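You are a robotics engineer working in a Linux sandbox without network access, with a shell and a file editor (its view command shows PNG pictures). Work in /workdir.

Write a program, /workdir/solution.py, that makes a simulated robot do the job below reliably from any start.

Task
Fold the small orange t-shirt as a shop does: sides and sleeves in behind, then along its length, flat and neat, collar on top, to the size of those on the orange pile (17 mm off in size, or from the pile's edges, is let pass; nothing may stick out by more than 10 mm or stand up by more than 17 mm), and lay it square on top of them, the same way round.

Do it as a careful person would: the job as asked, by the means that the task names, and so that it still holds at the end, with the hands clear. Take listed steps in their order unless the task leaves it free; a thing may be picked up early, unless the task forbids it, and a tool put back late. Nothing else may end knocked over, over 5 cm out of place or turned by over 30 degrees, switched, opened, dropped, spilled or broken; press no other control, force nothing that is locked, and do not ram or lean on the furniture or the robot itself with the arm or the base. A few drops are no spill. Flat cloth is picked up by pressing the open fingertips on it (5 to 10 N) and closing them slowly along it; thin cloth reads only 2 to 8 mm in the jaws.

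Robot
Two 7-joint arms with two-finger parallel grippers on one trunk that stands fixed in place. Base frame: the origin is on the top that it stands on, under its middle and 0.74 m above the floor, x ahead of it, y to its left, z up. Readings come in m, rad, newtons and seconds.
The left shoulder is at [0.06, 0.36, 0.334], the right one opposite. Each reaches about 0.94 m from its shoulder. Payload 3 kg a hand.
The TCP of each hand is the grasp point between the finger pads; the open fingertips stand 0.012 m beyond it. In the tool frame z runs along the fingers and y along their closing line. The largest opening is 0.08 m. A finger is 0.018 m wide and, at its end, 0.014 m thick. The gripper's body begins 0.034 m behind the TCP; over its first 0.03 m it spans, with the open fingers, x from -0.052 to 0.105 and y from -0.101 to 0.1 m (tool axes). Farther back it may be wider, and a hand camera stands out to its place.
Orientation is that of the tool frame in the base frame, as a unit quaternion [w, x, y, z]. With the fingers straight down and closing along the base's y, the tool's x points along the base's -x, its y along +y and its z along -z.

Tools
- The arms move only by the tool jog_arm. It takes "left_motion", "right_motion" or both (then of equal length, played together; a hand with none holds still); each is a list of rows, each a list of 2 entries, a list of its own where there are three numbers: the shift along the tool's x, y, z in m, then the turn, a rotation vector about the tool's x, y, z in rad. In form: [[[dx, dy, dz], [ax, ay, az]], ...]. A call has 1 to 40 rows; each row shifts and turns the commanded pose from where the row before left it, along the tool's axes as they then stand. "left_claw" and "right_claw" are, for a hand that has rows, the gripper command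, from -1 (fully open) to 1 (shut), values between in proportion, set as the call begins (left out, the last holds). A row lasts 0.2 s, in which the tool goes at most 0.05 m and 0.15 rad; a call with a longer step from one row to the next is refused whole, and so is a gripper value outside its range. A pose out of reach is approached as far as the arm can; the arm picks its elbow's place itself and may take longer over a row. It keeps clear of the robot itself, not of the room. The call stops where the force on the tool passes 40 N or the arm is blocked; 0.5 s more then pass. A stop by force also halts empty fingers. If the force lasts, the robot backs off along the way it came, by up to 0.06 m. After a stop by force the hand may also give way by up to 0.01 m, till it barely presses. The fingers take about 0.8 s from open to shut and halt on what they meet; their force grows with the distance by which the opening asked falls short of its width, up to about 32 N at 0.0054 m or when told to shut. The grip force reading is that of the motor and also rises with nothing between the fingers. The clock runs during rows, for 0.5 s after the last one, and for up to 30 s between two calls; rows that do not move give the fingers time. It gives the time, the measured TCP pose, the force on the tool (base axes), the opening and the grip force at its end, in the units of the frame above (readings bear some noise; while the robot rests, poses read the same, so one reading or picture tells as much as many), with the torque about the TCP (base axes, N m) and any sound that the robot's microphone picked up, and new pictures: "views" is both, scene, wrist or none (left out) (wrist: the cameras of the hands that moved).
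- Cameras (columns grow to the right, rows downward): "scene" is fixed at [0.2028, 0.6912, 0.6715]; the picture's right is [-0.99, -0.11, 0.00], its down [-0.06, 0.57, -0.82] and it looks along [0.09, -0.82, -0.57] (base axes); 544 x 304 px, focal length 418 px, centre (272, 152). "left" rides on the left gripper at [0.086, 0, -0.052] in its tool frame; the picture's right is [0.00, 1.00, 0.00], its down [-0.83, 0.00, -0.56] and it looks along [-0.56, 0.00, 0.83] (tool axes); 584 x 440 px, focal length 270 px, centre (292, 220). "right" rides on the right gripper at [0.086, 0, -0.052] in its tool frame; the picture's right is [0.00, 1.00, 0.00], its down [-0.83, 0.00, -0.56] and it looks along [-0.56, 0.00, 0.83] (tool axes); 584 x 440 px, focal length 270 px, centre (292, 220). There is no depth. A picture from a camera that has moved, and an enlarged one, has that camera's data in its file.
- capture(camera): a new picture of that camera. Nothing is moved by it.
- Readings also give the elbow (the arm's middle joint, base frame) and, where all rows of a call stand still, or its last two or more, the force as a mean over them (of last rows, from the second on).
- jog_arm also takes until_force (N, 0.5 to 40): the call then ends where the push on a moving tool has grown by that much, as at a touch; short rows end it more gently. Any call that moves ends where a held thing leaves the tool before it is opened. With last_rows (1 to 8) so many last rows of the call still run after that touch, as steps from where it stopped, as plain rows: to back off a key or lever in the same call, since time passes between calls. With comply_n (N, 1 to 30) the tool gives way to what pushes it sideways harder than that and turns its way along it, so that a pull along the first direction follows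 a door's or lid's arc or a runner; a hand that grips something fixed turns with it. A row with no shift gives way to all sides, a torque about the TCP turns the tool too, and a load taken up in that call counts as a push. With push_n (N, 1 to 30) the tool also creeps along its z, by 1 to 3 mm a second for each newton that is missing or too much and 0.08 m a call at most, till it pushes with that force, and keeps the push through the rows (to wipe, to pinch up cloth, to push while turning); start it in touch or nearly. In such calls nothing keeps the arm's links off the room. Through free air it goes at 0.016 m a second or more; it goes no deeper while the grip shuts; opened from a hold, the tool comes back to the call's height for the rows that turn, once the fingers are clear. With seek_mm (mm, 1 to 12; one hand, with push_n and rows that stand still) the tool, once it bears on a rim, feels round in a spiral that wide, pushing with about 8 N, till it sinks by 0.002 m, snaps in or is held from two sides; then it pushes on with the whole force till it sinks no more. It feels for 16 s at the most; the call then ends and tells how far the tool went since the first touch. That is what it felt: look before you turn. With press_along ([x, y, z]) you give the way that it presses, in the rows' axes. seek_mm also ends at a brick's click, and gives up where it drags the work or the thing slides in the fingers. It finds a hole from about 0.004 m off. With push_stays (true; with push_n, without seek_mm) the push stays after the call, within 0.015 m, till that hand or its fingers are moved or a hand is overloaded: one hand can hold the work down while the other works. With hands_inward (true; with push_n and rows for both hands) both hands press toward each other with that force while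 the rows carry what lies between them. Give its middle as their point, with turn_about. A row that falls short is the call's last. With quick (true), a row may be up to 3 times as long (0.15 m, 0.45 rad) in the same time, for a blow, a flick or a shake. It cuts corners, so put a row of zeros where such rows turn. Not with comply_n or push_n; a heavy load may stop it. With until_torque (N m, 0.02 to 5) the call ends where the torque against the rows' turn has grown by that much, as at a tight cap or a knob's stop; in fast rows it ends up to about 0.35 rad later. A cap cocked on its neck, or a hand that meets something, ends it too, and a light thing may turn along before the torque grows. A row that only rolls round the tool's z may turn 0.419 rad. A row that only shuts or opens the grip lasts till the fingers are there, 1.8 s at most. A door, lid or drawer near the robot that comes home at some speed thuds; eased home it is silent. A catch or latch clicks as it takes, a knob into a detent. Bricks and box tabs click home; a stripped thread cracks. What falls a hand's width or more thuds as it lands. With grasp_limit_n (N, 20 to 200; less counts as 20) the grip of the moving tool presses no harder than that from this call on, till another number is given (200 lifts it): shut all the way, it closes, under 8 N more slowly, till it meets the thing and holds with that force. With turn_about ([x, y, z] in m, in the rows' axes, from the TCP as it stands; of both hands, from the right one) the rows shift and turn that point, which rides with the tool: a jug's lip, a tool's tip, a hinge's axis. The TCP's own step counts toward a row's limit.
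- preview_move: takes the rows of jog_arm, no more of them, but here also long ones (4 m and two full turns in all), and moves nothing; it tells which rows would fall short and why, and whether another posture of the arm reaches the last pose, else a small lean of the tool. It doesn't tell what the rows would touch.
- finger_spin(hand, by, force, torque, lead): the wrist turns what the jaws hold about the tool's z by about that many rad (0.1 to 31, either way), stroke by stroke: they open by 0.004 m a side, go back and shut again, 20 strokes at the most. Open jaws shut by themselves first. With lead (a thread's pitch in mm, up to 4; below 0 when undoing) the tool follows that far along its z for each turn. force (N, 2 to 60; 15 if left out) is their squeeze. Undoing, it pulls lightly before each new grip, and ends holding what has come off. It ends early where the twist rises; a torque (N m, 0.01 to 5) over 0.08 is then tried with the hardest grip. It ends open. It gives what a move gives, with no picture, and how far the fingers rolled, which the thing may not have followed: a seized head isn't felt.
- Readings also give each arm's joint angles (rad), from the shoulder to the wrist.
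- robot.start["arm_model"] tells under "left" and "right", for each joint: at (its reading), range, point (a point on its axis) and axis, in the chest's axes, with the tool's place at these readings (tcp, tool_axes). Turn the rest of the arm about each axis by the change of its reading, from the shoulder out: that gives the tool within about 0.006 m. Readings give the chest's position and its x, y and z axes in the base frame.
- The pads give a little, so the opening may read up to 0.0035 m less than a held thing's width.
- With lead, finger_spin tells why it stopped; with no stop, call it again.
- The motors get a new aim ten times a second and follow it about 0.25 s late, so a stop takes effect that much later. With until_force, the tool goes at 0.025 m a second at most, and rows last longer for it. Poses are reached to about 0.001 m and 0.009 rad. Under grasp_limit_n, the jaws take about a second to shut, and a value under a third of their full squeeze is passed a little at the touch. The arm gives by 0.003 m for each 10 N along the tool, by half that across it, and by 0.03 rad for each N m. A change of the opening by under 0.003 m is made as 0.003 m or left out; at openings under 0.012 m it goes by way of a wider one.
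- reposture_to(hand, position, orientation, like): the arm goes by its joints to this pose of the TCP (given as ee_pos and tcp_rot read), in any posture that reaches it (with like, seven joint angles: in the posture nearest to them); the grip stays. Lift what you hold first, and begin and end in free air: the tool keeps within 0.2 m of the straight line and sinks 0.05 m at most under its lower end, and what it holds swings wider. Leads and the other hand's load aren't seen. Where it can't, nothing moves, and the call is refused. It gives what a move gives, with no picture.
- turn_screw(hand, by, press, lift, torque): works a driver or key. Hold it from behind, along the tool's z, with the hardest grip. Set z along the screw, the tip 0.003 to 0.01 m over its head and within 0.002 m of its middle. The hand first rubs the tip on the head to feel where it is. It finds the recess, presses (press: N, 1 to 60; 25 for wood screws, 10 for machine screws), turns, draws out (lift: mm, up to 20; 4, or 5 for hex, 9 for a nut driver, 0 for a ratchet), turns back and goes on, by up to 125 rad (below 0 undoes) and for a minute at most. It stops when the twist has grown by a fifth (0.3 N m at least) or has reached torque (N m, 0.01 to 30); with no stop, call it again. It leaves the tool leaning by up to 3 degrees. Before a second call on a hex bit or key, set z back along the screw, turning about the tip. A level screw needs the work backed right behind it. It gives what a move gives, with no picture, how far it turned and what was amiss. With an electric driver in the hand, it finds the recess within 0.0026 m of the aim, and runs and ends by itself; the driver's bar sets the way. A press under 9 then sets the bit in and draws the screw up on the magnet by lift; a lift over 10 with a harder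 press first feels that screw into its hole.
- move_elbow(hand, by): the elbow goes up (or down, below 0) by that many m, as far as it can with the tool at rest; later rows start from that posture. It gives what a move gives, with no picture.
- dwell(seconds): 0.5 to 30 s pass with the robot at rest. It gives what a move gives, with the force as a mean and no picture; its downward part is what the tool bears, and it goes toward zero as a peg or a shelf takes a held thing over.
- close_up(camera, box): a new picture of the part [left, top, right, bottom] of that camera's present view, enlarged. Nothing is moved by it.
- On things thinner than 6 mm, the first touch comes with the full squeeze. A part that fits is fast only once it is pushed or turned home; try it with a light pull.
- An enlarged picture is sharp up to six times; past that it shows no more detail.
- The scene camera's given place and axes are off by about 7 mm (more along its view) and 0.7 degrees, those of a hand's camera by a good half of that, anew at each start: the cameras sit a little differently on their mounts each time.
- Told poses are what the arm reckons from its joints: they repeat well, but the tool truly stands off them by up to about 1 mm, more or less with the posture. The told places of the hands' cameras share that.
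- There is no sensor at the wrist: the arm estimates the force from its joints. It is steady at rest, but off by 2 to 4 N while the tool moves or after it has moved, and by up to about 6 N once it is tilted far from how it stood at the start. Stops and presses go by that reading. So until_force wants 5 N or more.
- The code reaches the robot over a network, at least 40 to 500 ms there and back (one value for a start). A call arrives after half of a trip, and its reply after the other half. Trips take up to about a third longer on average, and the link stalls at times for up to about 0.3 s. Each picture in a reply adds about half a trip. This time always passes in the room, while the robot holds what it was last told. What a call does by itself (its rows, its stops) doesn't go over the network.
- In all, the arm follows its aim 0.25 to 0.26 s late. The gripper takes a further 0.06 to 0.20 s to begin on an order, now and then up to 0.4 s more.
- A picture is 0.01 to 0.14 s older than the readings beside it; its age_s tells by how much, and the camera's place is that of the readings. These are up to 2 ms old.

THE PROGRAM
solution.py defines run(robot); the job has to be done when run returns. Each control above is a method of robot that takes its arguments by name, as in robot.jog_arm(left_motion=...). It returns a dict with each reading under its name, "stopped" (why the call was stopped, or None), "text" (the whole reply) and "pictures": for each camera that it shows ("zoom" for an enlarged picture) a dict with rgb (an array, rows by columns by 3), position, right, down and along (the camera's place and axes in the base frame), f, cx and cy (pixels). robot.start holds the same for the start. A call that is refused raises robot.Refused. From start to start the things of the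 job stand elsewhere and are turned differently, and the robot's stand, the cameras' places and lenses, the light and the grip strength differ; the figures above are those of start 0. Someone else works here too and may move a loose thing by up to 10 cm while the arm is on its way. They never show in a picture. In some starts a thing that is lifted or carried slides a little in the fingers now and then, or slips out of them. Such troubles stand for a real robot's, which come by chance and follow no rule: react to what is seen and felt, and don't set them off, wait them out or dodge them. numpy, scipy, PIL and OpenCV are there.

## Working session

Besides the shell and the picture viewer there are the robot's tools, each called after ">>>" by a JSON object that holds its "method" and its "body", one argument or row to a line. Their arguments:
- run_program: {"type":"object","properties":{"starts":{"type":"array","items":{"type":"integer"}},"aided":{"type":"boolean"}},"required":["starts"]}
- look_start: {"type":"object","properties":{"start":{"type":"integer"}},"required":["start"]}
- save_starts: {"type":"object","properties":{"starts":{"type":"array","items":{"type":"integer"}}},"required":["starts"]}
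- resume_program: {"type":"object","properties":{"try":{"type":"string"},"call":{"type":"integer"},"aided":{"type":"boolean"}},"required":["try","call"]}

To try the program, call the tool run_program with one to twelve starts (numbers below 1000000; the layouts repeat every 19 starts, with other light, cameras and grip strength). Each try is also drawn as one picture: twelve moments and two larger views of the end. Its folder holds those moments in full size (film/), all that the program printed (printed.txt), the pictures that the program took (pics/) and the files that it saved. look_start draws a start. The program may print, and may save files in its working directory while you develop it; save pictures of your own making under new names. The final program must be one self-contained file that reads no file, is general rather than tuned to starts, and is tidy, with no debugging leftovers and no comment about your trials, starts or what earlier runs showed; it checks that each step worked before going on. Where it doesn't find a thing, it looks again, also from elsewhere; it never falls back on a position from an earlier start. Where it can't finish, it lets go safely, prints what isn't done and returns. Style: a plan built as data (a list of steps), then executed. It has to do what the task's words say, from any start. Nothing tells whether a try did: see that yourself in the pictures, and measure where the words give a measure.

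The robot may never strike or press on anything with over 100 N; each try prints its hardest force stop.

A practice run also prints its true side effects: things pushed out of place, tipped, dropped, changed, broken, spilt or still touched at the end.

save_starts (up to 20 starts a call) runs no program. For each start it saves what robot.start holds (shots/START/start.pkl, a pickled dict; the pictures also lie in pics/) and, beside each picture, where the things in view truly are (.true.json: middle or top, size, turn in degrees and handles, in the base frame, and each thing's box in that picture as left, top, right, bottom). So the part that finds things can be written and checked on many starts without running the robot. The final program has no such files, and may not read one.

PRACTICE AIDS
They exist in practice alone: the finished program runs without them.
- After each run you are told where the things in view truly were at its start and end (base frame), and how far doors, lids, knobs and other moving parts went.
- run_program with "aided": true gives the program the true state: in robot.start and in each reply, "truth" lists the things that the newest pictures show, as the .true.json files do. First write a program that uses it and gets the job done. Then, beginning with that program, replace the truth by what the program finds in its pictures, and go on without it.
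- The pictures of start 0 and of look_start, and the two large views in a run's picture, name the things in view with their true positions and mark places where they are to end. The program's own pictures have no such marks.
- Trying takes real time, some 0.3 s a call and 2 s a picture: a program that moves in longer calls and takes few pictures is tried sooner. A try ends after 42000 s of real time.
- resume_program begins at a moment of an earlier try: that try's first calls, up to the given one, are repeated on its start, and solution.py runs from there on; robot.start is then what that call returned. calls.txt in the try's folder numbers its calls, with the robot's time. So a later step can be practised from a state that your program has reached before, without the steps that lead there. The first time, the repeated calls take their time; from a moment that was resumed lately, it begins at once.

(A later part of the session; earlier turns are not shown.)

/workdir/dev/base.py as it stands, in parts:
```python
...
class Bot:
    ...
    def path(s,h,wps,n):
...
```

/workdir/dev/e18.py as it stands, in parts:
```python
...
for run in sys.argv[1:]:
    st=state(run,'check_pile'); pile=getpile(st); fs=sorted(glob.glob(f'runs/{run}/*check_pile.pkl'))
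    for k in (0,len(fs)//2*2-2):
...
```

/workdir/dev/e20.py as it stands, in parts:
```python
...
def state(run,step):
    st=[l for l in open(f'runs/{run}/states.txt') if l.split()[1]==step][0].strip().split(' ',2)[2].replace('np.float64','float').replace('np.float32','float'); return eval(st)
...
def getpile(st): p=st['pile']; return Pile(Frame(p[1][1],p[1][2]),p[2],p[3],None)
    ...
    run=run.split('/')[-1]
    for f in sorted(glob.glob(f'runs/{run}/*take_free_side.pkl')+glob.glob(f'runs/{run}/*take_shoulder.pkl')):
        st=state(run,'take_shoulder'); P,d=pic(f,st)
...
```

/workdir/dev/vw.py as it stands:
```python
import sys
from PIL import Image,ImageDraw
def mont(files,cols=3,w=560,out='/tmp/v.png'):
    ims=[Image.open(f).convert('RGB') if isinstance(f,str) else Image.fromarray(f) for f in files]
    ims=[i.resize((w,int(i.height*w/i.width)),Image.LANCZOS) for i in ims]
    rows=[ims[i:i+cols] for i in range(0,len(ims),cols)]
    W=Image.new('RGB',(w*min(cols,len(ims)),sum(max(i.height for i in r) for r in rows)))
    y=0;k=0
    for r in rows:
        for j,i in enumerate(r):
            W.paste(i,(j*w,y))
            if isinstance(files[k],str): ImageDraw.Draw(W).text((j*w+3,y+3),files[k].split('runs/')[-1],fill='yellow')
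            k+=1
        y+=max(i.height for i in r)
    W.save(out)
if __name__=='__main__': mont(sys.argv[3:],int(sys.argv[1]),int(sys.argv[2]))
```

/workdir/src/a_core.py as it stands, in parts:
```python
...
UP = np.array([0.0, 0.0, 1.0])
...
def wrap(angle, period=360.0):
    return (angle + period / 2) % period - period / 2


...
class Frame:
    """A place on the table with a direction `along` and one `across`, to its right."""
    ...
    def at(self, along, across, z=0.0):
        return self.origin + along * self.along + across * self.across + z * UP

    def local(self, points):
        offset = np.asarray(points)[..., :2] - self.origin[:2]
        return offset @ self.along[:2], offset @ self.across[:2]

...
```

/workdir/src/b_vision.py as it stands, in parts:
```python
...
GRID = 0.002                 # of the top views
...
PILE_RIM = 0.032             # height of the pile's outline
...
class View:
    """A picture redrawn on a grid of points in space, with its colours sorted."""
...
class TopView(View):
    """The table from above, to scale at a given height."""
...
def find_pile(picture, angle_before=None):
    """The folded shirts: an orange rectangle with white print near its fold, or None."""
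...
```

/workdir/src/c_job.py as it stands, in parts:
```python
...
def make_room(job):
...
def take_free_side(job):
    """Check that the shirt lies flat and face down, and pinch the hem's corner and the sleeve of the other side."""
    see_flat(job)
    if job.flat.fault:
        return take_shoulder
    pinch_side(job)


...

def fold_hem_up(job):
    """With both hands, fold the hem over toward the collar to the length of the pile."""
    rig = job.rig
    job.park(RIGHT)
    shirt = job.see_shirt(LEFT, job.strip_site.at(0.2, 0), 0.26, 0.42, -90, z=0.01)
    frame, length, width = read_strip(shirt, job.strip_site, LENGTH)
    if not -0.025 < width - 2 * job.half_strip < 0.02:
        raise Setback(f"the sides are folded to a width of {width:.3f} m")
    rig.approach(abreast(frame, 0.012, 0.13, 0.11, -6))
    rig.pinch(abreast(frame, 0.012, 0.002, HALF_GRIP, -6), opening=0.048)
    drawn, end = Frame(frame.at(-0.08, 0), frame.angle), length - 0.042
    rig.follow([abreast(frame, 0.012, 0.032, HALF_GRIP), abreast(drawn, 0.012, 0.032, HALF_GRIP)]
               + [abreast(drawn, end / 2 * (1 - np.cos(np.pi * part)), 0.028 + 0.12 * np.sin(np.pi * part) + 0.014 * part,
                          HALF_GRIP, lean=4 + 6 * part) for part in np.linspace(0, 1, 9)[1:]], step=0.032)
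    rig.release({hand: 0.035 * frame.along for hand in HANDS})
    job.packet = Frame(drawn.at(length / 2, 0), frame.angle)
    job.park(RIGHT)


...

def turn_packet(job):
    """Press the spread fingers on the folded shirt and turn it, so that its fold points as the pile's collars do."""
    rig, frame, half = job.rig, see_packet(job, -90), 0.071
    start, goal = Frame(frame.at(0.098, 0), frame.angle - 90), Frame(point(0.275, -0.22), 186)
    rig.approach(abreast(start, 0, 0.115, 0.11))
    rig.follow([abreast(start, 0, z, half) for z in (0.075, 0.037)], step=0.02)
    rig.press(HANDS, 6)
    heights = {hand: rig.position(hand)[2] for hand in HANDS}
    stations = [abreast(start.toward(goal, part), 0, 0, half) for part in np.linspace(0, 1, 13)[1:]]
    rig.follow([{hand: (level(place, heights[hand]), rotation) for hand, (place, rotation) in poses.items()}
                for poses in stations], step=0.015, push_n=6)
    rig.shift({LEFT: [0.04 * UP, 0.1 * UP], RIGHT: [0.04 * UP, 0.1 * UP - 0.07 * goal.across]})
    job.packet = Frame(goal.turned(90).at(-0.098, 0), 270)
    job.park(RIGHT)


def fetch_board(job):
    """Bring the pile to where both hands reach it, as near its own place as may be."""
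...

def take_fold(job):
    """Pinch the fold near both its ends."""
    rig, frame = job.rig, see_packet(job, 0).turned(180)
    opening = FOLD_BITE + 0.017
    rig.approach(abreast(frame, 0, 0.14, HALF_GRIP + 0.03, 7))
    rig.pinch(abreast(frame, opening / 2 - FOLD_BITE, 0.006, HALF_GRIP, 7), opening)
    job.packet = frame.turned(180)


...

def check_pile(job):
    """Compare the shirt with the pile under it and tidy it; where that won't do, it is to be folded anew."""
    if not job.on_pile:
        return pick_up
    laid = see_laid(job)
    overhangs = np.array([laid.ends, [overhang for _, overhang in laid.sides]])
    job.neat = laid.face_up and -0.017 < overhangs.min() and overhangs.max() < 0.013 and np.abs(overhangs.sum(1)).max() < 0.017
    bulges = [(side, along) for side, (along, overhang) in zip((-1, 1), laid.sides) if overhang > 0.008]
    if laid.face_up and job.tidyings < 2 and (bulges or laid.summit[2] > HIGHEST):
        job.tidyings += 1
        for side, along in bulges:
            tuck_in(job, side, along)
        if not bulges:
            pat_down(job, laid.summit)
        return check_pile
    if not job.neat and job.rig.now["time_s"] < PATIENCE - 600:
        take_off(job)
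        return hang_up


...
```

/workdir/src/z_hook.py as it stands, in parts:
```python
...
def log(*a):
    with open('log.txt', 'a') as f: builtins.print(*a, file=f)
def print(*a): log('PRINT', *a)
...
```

```bash
cd /workdir; cat > dev/e22.py <<'E'
import sys; sys.path.insert(0,'/workdir/dev'); from e20 import *
from vw import mont
ims=[]
for run in sys.argv[1:]:
    run=run.split('/')[-1]
    try: st=state(run,'see_hanging')
    except IndexError: continue
    for f in sorted(glob.glob(f'runs/{run}/*_survey.pkl')+glob.glob(f'runs/{run}/*make_room.pkl')+glob.glob(f'runs/{run}/*fetch_board.pkl')):
        P,d=pic(f,st); t=d['truth'] or []; t=t['things'] if isinstance(t,dict) else t
        piles=[x for x in t if x['name'].startswith('folded')]
        p=find_pile(P)
        if p is None or len(piles)<2: print(f,'none'); continue
        cs=[np.array(x['centre'])@d['axes'] for x in piles]
        top=Frame(cs[0],p.frame.angle+wrap(piles[0]['yaw']-45-p.frame.angle,90))
        print(f[5:-4].ljust(32),np.array([p.length,p.width]),'off top',np.array(top.local(p.frame.origin)),'ang %.1f'%wrap(p.frame.angle-top.angle),'low-top',np.array(top.local(cs[1])),piles[1]['yaw']-piles[0]['yaw'],'size',piles[0]['size'])
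    v=TopView(P,PILE_RIM); im=v.rgb.copy()
    def px(q): return tuple(int(round(x)) for x in ((q-v.points[0,0])[1::-1]/GRID*4+1.5))
    im=cv2.resize(im,None,fx=4,fy=4,interpolation=cv2.INTER_LINEAR)
    for fr,L,W,c in ((top,0.229,0.189,(0,255,0)),(p.frame,p.length,p.width,(0,0,255))):
        cv2.polylines(im,[np.array([px(fr.at(a*L/2,b*W/2)) for a,b in((1,1),(1,-1),(-1,-1),(-1,1))])],True,c,1)
    x,y=px(top.origin); ims.append(im[max(y-320,0):y+320,max(x-320,0):x+320].copy())
mont(ims[:12],4,400)
E
python3 dev/e22.py runs/051_start*
```

```text
runs/051_start78/01_survey.pkl noneTraceback (most recent call last):
  File "/workdir/dev/e22.py", line 19, in <module>
    for fr,L,W,c in ((top,0.229,0.189,(0,255,0)),(p.frame,p.length,p.width,(0,0,255))):
                      ^^^
NameError: name 'top' is not defined
```

View /tmp/v.png

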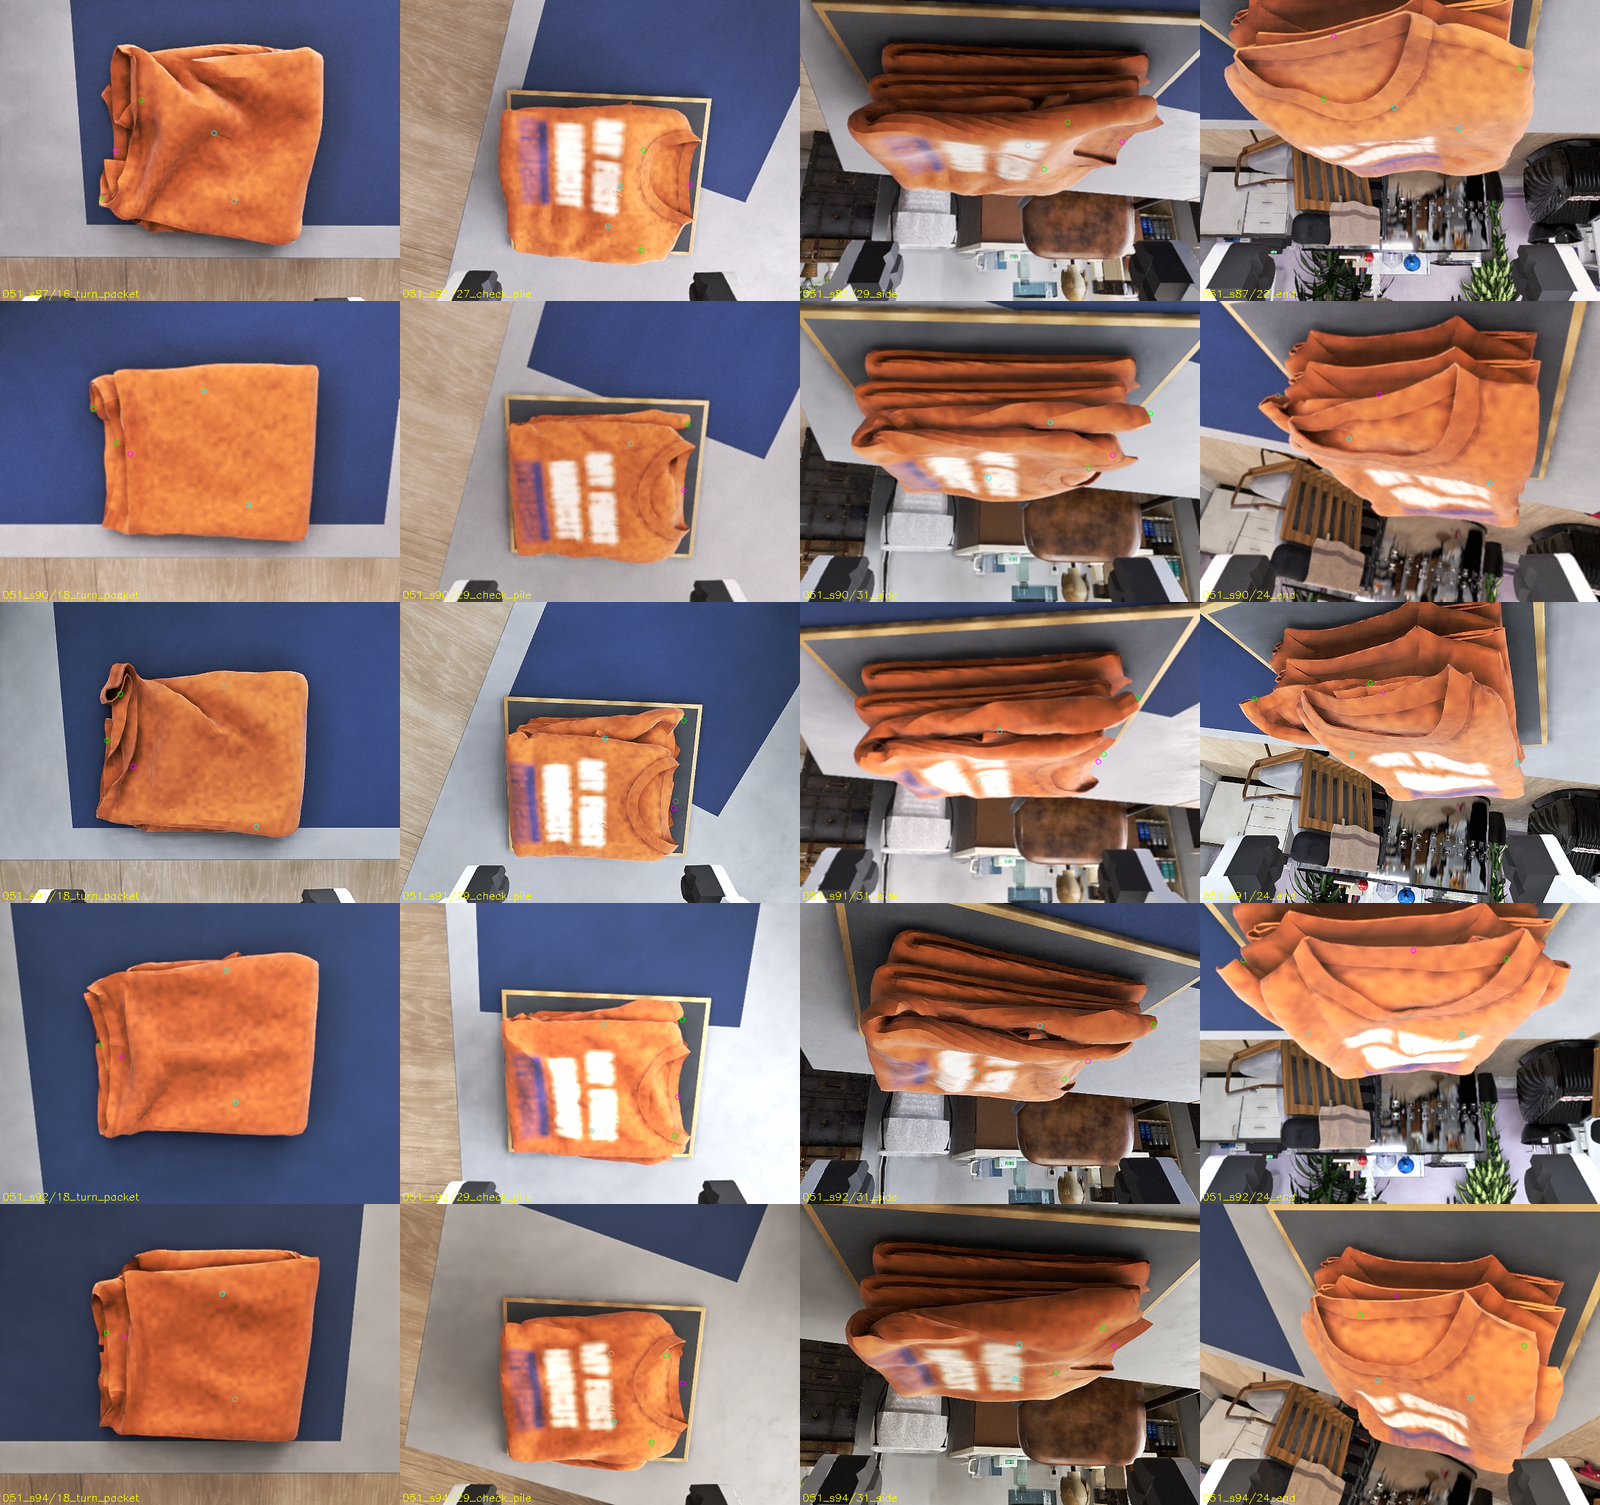

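```bash
cd /workdir; python3 - <<'E'
s=open('dev/e22.py').read()
s=s.replace("    v=TopView(P,PILE_RIM)","    if p is None or len(piles)<2: continue\n    v=TopView(P,PILE_RIM)")
s=s.replace("print(f,'none')","print(f,'none',p and p[1:3],len(piles))")
open('dev/e22.py','w').write(s)
E
python3 dev/e22.py runs/051_start*
```

```text
runs/051_start78/01_survey.pkl none (0.21881762146949768, 0.19201362133026123) 0
runs/051_start79/01_survey.pkl none (0.22981999814510345, 0.19213859736919403) 0
051_start79/09_make_room         [0.228 0.189] off top [-0.002 -0.   ] ang 0.9 low-top [0.011 0.002] -2.0 size [0.189, 0.229, 0.021]
051_start79/10_make_room         [0.228 0.189] off top [-0.003  0.   ] ang 0.3 low-top [0.01  0.002] -3.0 size [0.189, 0.229, 0.021]
051_start79/19_fetch_board       [0.229 0.189] off top [-0.003  0.   ] ang 0.6 low-top [0.01  0.002] -3.0 size [0.189, 0.229, 0.021]
051_start79/20_fetch_board       [0.228 0.188] off top [-0.003  0.001] ang 0.8 low-top [0.01  0.001] -3.0 size [0.189, 0.229, 0.021]
051_start79/21_fetch_board       [0.23  0.189] off top [-0.002  0.001] ang 0.9 low-top [0.01  0.001] -3.0 size [0.189, 0.229, 0.021]
runs/051_start80/01_survey.pkl none (0.2338913530111313, 0.1911650449037552) 0
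051_start80/09_make_room         [0.226 0.186] off top [-0.002 -0.   ] ang 1.3 low-top [ 0.009 -0.004] -2.0 size [0.189, 0.229, 0.021]
051_start80/10_make_room         [0.226 0.186] off top [-0.002 -0.   ] ang 0.3 low-top [ 0.008 -0.002] -3.0 size [0.189, 0.229, 0.021]
051_start80/19_fetch_board       [0.225 0.186] off top [-0.002 -0.001] ang 0.3 low-top [ 0.008 -0.002] -3.0 size [0.189, 0.229, 0.021]
051_start80/20_fetch_board       [0.227 0.186] off top [-0.002 -0.   ] ang 1.9 low-top [ 0.007 -0.001] -2.0 size [0.189, 0.229, 0.021]
051_start80/21_fetch_board       [0.226 0.186] off top [-0.003 -0.001] ang 1.1 low-top [ 0.007 -0.001] -2.0 size [0.189, 0.229, 0.021]
runs/051_start82/01_survey.pkl none (0.23202596604824066, 0.19207005202770233) 0
051_start82/09_make_room         [0.226 0.188] off top [-0.003 -0.001] ang 0.0 low-top [ 0.013 -0.01 ] -3.0 size [0.189, 0.229, 0.021]
051_start82/10_make_room         [0.226 0.189] off top [-0.003 -0.002] ang -0.1 low-top [ 0.012 -0.009] -3.0 size [0.189, 0.229, 0.021]
runs/051_start84/01_survey.pkl none (0.22785696387290955, 0.19004520773887634) 1
051_start84/09_make_room         [0.227 0.189] off top [-0.003 -0.001] ang -0.3 low-top [ 0.013 -0.01 ] -2.0 size [0.189, 0.229, 0.021]
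051_start84/10_make_room         [0.228 0.189] off top [-0.002 -0.   ] ang 0.5 low-top [ 0.013 -0.01 ] -2.0 size [0.189, 0.229, 0.021]
051_start84/19_fetch_board       [0.229 0.188] off top [-0.002 -0.   ] ang 1.2 low-top [ 0.013 -0.01 ] -2.0 size [0.189, 0.229, 0.021]
051_start84/20_fetch_board       [0.228 0.188] off top [-0.002  0.   ] ang 1.0 low-top [ 0.013 -0.009] -2.0 size [0.189, 0.229, 0.021]
051_start84/21_fetch_board       [0.227 0.188] off top [-0.002 -0.   ] ang 1.0 low-top [ 0.013 -0.009] -2.0 size [0.189, 0.229, 0.021]
runs/051_start85/01_survey.pkl none (0.23310856521129608, 0.19153761863708496) 0
051_start85/09_make_room         [0.226 0.186] off top [-0.002 -0.002] ang 0.1 low-top [ 0.007 -0.001] -3.0 size [0.189, 0.229, 0.021]
051_start85/10_make_room         [0.226 0.186] off top [-0.002 -0.001] ang 1.0 low-top [ 0.007 -0.001] -2.0 size [0.189, 0.229, 0.021]
051_start85/22_fetch_board       [0.227 0.185] off top [-0.001 -0.   ] ang 1.3 low-top [ 0.007 -0.001] -2.0 size [0.189, 0.229, 0.021]
051_start85/23_fetch_board       [0.226 0.186] off top [-0.001  0.   ] ang 0.7 low-top [ 0.008 -0.002] -3.0 size [0.189, 0.229, 0.021]
051_start85/24_fetch_board       [0.226 0.185] off top [-0.001 -0.001] ang -0.1 low-top [ 0.008 -0.002] -3.0 size [0.189, 0.229, 0.021]
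runs/051_start86/01_survey.pkl none (0.22816115617752075, 0.19159053266048431) 0
051_start86/09_make_room         [0.223 0.186] off top [-0.003  0.   ] ang -0.1 low-top [0.01  0.003] -3.0 size [0.189, 0.229, 0.021]
051_start86/10_make_room         [0.223 0.185] off top [-0.002  0.   ] ang 0.8 low-top [0.01  0.002] -3.0 size [0.189, 0.229, 0.021]
051_start86/19_fetch_board       [0.223 0.185] off top [-0.002  0.001] ang 1.2 low-top [0.01  0.002] -3.0 size [0.189, 0.229, 0.021]
051_start86/20_fetch_board       [0.224 0.184] off top [-0.002  0.001] ang 1.5 low-top [0.01  0.001] -2.0 size [0.189, 0.229, 0.021]
051_start86/21_fetch_board       [0.223 0.185] off top [-0.002  0.001] ang 0.8 low-top [0.01  0.001] -2.0 size [0.189, 0.229, 0.021]
runs/051_start87/01_survey.pkl none (0.23109528422355652, 0.19644159078598022) 0
051_start87/17_fetch_board       [0.224 0.184] off top [-0.003 -0.001] ang 1.3 low-top [ 0.013 -0.01 ] -3.0 size [0.189, 0.229, 0.021]
051_start87/18_fetch_board       [0.225 0.184] off top [-0.003 -0.001] ang 0.4 low-top [ 0.012 -0.007] -3.0 size [0.189, 0.229, 0.021]
051_start87/19_fetch_board       [0.225 0.185] off top [-0.003 -0.001] ang 0.4 low-top [ 0.012 -0.007] -3.0 size [0.189, 0.229, 0.021]
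runs/051_start90/01_survey.pkl none (0.22991476953029633, 0.19014127552509308) 0
051_start90/09_make_room         [0.224 0.186] off top [-0.002 -0.   ] ang 1.3 low-top [ 0.013 -0.01 ] -2.0 size [0.189, 0.229, 0.021]
051_start90/10_make_room         [0.225 0.186] off top [-0.001 -0.   ] ang 0.4 low-top [ 0.012 -0.007] -3.0 size [0.189, 0.229, 0.021]
051_start90/19_fetch_board       [0.225 0.186] off top [-0.001 -0.   ] ang 0.4 low-top [ 0.012 -0.007] -3.0 size [0.189, 0.229, 0.021]
051_start90/20_fetch_board       [0.224 0.186] off top [-0.001 -0.001] ang -0.1 low-top [ 0.012 -0.005] -3.0 size [0.189, 0.229, 0.021]
051_start90/21_fetch_board       [0.224 0.186] off top [-0.001 -0.001] ang -0.1 low-top [ 0.012 -0.005] -3.0 size [0.189, 0.229, 0.021]
runs/051_start91/01_survey.pkl none (0.219514861702919, 0.18905851244926453) 0
051_start91/09_make_room         [0.215 0.178] off top [-0.001 -0.002] ang 0.2 low-top [ 0.011 -0.005] -3.0 size [0.189, 0.229, 0.021]
051_start91/10_make_room         [0.215 0.178] off top [-0.001 -0.002] ang 1.0 low-top [ 0.01  -0.004] -2.0 size [0.189, 0.229, 0.021]
051_start91/19_fetch_board       [0.217 0.178] off top [-0.    -0.002] ang 1.2 low-top [ 0.01  -0.004] -2.0 size [0.189, 0.229, 0.021]
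051_start91/20_fetch_board       [0.216 0.177] off top [-0.001 -0.002] ang 0.6 low-top [ 0.009 -0.002] -3.0 size [0.189, 0.229, 0.021]
051_start91/21_fetch_board       [0.216 0.177] off top [-0.001 -0.002] ang 0.6 low-top [ 0.009 -0.002] -3.0 size [0.189, 0.229, 0.021]
runs/051_start92/01_survey.pkl none (0.23200000822544098, 0.19200003147125244) 0
051_start92/09_make_room         [0.228 0.189] off top [-0.002  0.   ] ang 1.2 low-top [ 0.011 -0.004] -2.0 size [0.189, 0.229, 0.021]
051_start92/10_make_room         [0.228 0.189] off top [-0.003 -0.001] ang 0.9 low-top [ 0.01  -0.004] -2.0 size [0.189, 0.229, 0.021]
051_start92/19_fetch_board       [0.227 0.19 ] off top [-0.003 -0.001] ang 0.2 low-top [ 0.01  -0.004] -2.0 size [0.189, 0.229, 0.021]
051_start92/20_fetch_board       [0.229 0.188] off top [-0.002 -0.001] ang 1.4 low-top [ 0.01  -0.005] -2.0 size [0.189, 0.229, 0.021]
051_start92/21_fetch_board       [0.229 0.189] off top [-0.003 -0.001] ang 1.4 low-top [ 0.01  -0.005] -2.0 size [0.189, 0.229, 0.021]
runs/051_start94/01_survey.pkl none (0.22914406657218933, 0.1886637657880783) 1
051_start94/09_make_room         [0.225 0.185] off top [-0.002 -0.   ] ang 0.8 low-top [ 0.012 -0.01 ] -3.0 size [0.189, 0.229, 0.021]
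051_start94/10_make_room         [0.224 0.185] off top [-0.002 -0.001] ang 0.7 low-top [ 0.013 -0.01 ] -2.0 size [0.189, 0.229, 0.021]
051_start94/19_fetch_board       [0.224 0.185] off top [-0.002 -0.001] ang 0.7 low-top [ 0.013 -0.01 ] -2.0 size [0.189, 0.229, 0.021]
051_start94/20_fetch_board       [0.225 0.185] off top [-0.002 -0.001] ang 1.0 low-top [ 0.012 -0.009] -2.0 size [0.189, 0.229, 0.021]
051_start94/21_fetch_board       [0.225 0.185] off top [-0.001 -0.001] ang 1.4 low-top [ 0.012 -0.009] -2.0 size [0.189, 0.229, 0.021]
```

View /tmp/v.png

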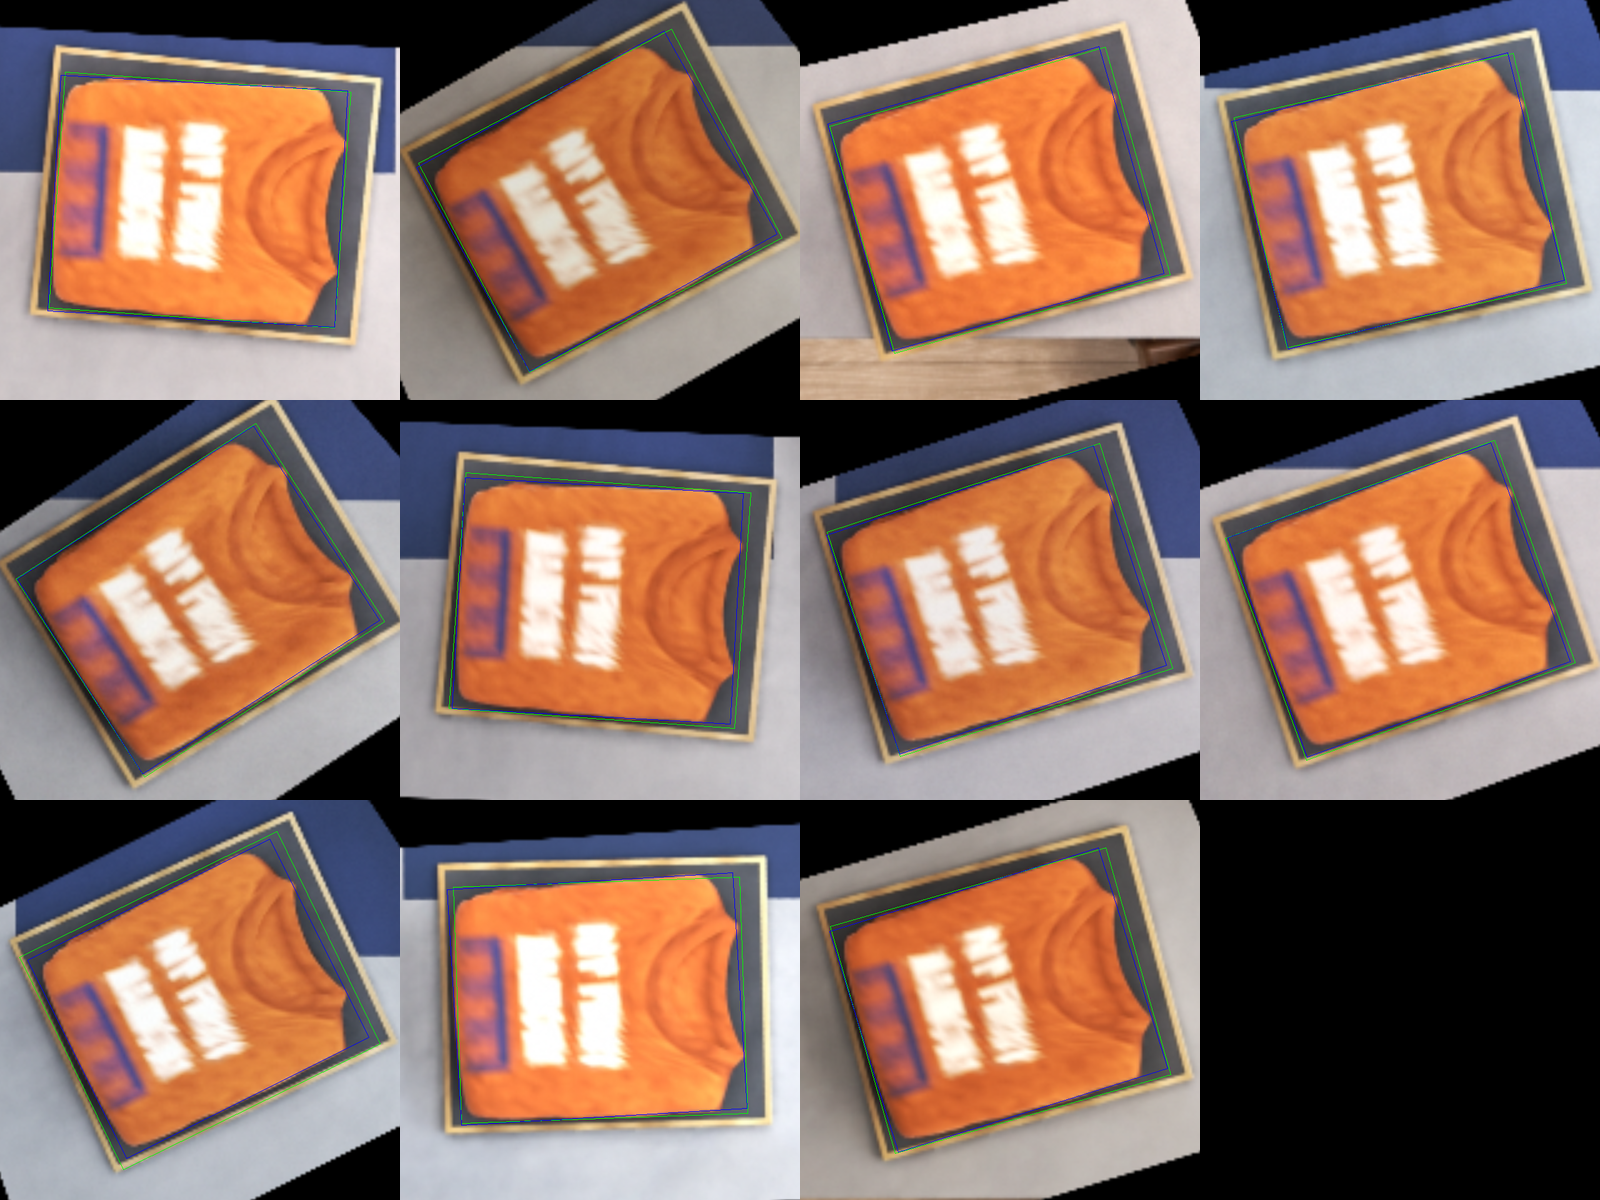

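```bash
cd /workdir; cat dev/v2.py; cat > dev/e23.py <<'E'
# strip / packet / laid, to scale
import sys; sys.path.insert(0,'/workdir/dev'); from e20 import *
from vw import mont
def ortho(P,fr,z,a0,a1,h=0.125,g=0.001):
    ac,al=np.meshgrid(np.arange(-h,h,g),np.arange(a0,a1,g),indexing='ij')
    return View(P,fr.at(al[...,None],ac[...,None])+z*UP).rgb.copy()
rows=[]
for run in sys.argv[1:]:
    run=run.split('/')[-1]; st=state(run,'check_pile'); pile=getpile(st); ims=[]
    L=[l for l in open(f'runs/{run}/log.txt') if 'strip' in l and 'STEP' not in l][-3:]
    frs=[[float(x) for x in re.findall(r'-?\d+\.\d*',l)] for l in L]
    P,_=pic(sorted(glob.glob(f'runs/{run}/*take_free_side.pkl'))[-1],st); ims.append(ortho(P,Frame(st['flat'][1][1],st['flat'][1][2]),0.008,-0.02,0.46))
    for name,fr,z,ln in (('fold_hem_up',frs[0],0.01,0.46),('turn_packet',frs[1],0.018,0.25),('take_fold',frs[2],0.018,0.25)):
        P,_=pic(sorted(glob.glob(f'runs/{run}/*{name}.pkl'))[-1],st); ims.append(ortho(P,Frame(fr[:3],fr[3]),z,-0.02,ln))
    fs=sorted(glob.glob(f'runs/{run}/*check_pile.pkl'))
    for f in fs[:1]:
        P,_=pic(f,st); im=ortho(P,pile.frame,0.068,-0.135,0.135)
        cv2.rectangle(im,(int(135-pile.length*500),int(125-pile.width*500)),(int(135+pile.length*500),int(125+pile.width*500)),(0,255,0),1); ims.append(im)
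    row=np.hstack([im[:250] for im in ims]); cv2.putText(row,run,(3,12),0,0.45,(255,255,0)); rows.append(row)
w=min(r.shape[1] for r in rows); cv2.imwrite('/tmp/v.png',np.vstack([r[:,:w] for r in rows])[...,::-1])
E
python3 dev/e23.py 051_start{79,85,90,91,92}; cp /tmp/v.png /tmp/v1.png; python3 dev/e23.py 051_start{80,84,86,87,94}
```

```text
"v2.py cols px [o cx cy half z] files : raw pictures, or ortho views in the table frame (x up, y left)"
import sys,pickle,numpy as np,cv2; sys.path.insert(0,'/workdir/dev')
from vw import mont
def proj(p,P):
    d=np.asarray(P,float)-np.array(p['position']); z=np.maximum(d@np.array(p['along']),1e-3)
    return np.stack([p['cx']+p['f']*(d@np.array(p['right']))/z,p['cy']+p['f']*(d@np.array(p['down']))/z],-1)
COL=[(0,255,0),(0,255,0),(0,255,255),(0,255,255),(255,0,255)]
def shirt(d):
    t=d.get('truth') or []
    t=t['things'] if isinstance(t,dict) else t
    t=[x for x in t if x['name'].startswith('small')]
    return np.array(t[0]['own_corners']+[t[0]['neck']]) if t else np.zeros((0,3))
def label(o,f): cv2.putText(o,f.split('runs/')[-1][:-4].replace('start','s'),(3,o.shape[0]-6),0,0.5,(255,255,0),1); return o
def raw(f):
    d=pickle.load(open(f,'rb')); p=d['pic']; o=p['rgb'].copy()
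    for k,uv in enumerate(proj(p,shirt(d))): cv2.circle(o,tuple(int(x) for x in np.clip(uv,-99,999)),4,COL[k],1)
    return label(o,f)
def orth(f,cx,cy,half,z,px):
    d=pickle.load(open(f,'rb')); p=d['pic']; res=2*half/px; x1,y1=cx+half,cy+half
    X,Y=np.meshgrid(x1-res*np.arange(px),y1-res*np.arange(px),indexing='ij')
    uv=(proj(p,np.stack([X,Y,np.full_like(X,z)],-1)@d['axes'].T)-0.5).astype(np.float32)
    o=cv2.remap(p['rgb'],uv[...,0],uv[...,1],cv2.INTER_LINEAR); g=o.copy()
    st=0.05 if half<0.22 else 0.1
    for x in np.arange(-0.8,1,st):
        r=int(round((x1-x)/res)); cv2.line(g,(0,r),(2000,r),(0,255,0),1); r=int(round((y1-x)/res)); cv2.line(g,(r,0),(r,2000),(0,255,0),1)
    o=cv2.addWeighted(o,0.85,g,0.15,0)
    for x in np.arange(-0.8,1,0.1):
        cv2.putText(o,'%.1f'%x,(0,int((x1-x)/res)),0,0.35,(0,255,255)); cv2.putText(o,'%.1f'%x,(int((y1-x)/res),10),0,0.35,(0,255,255))
    for k,q in enumerate(shirt(d)@d['axes']): cv2.circle(o,(int((y1-q[1])/res),int((x1-q[0])/res)),4,COL[k],1)
    return label(o,f)
if __name__=='__main__':
    a=sys.argv; cols,px=int(a[1]),int(a[2])
    ims=[orth(f,*map(float,a[4:8]),px) for f in a[8:]] if a[3]=='o' else [raw(f) for f in a[3:]]
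    mont(ims,cols,px)
```

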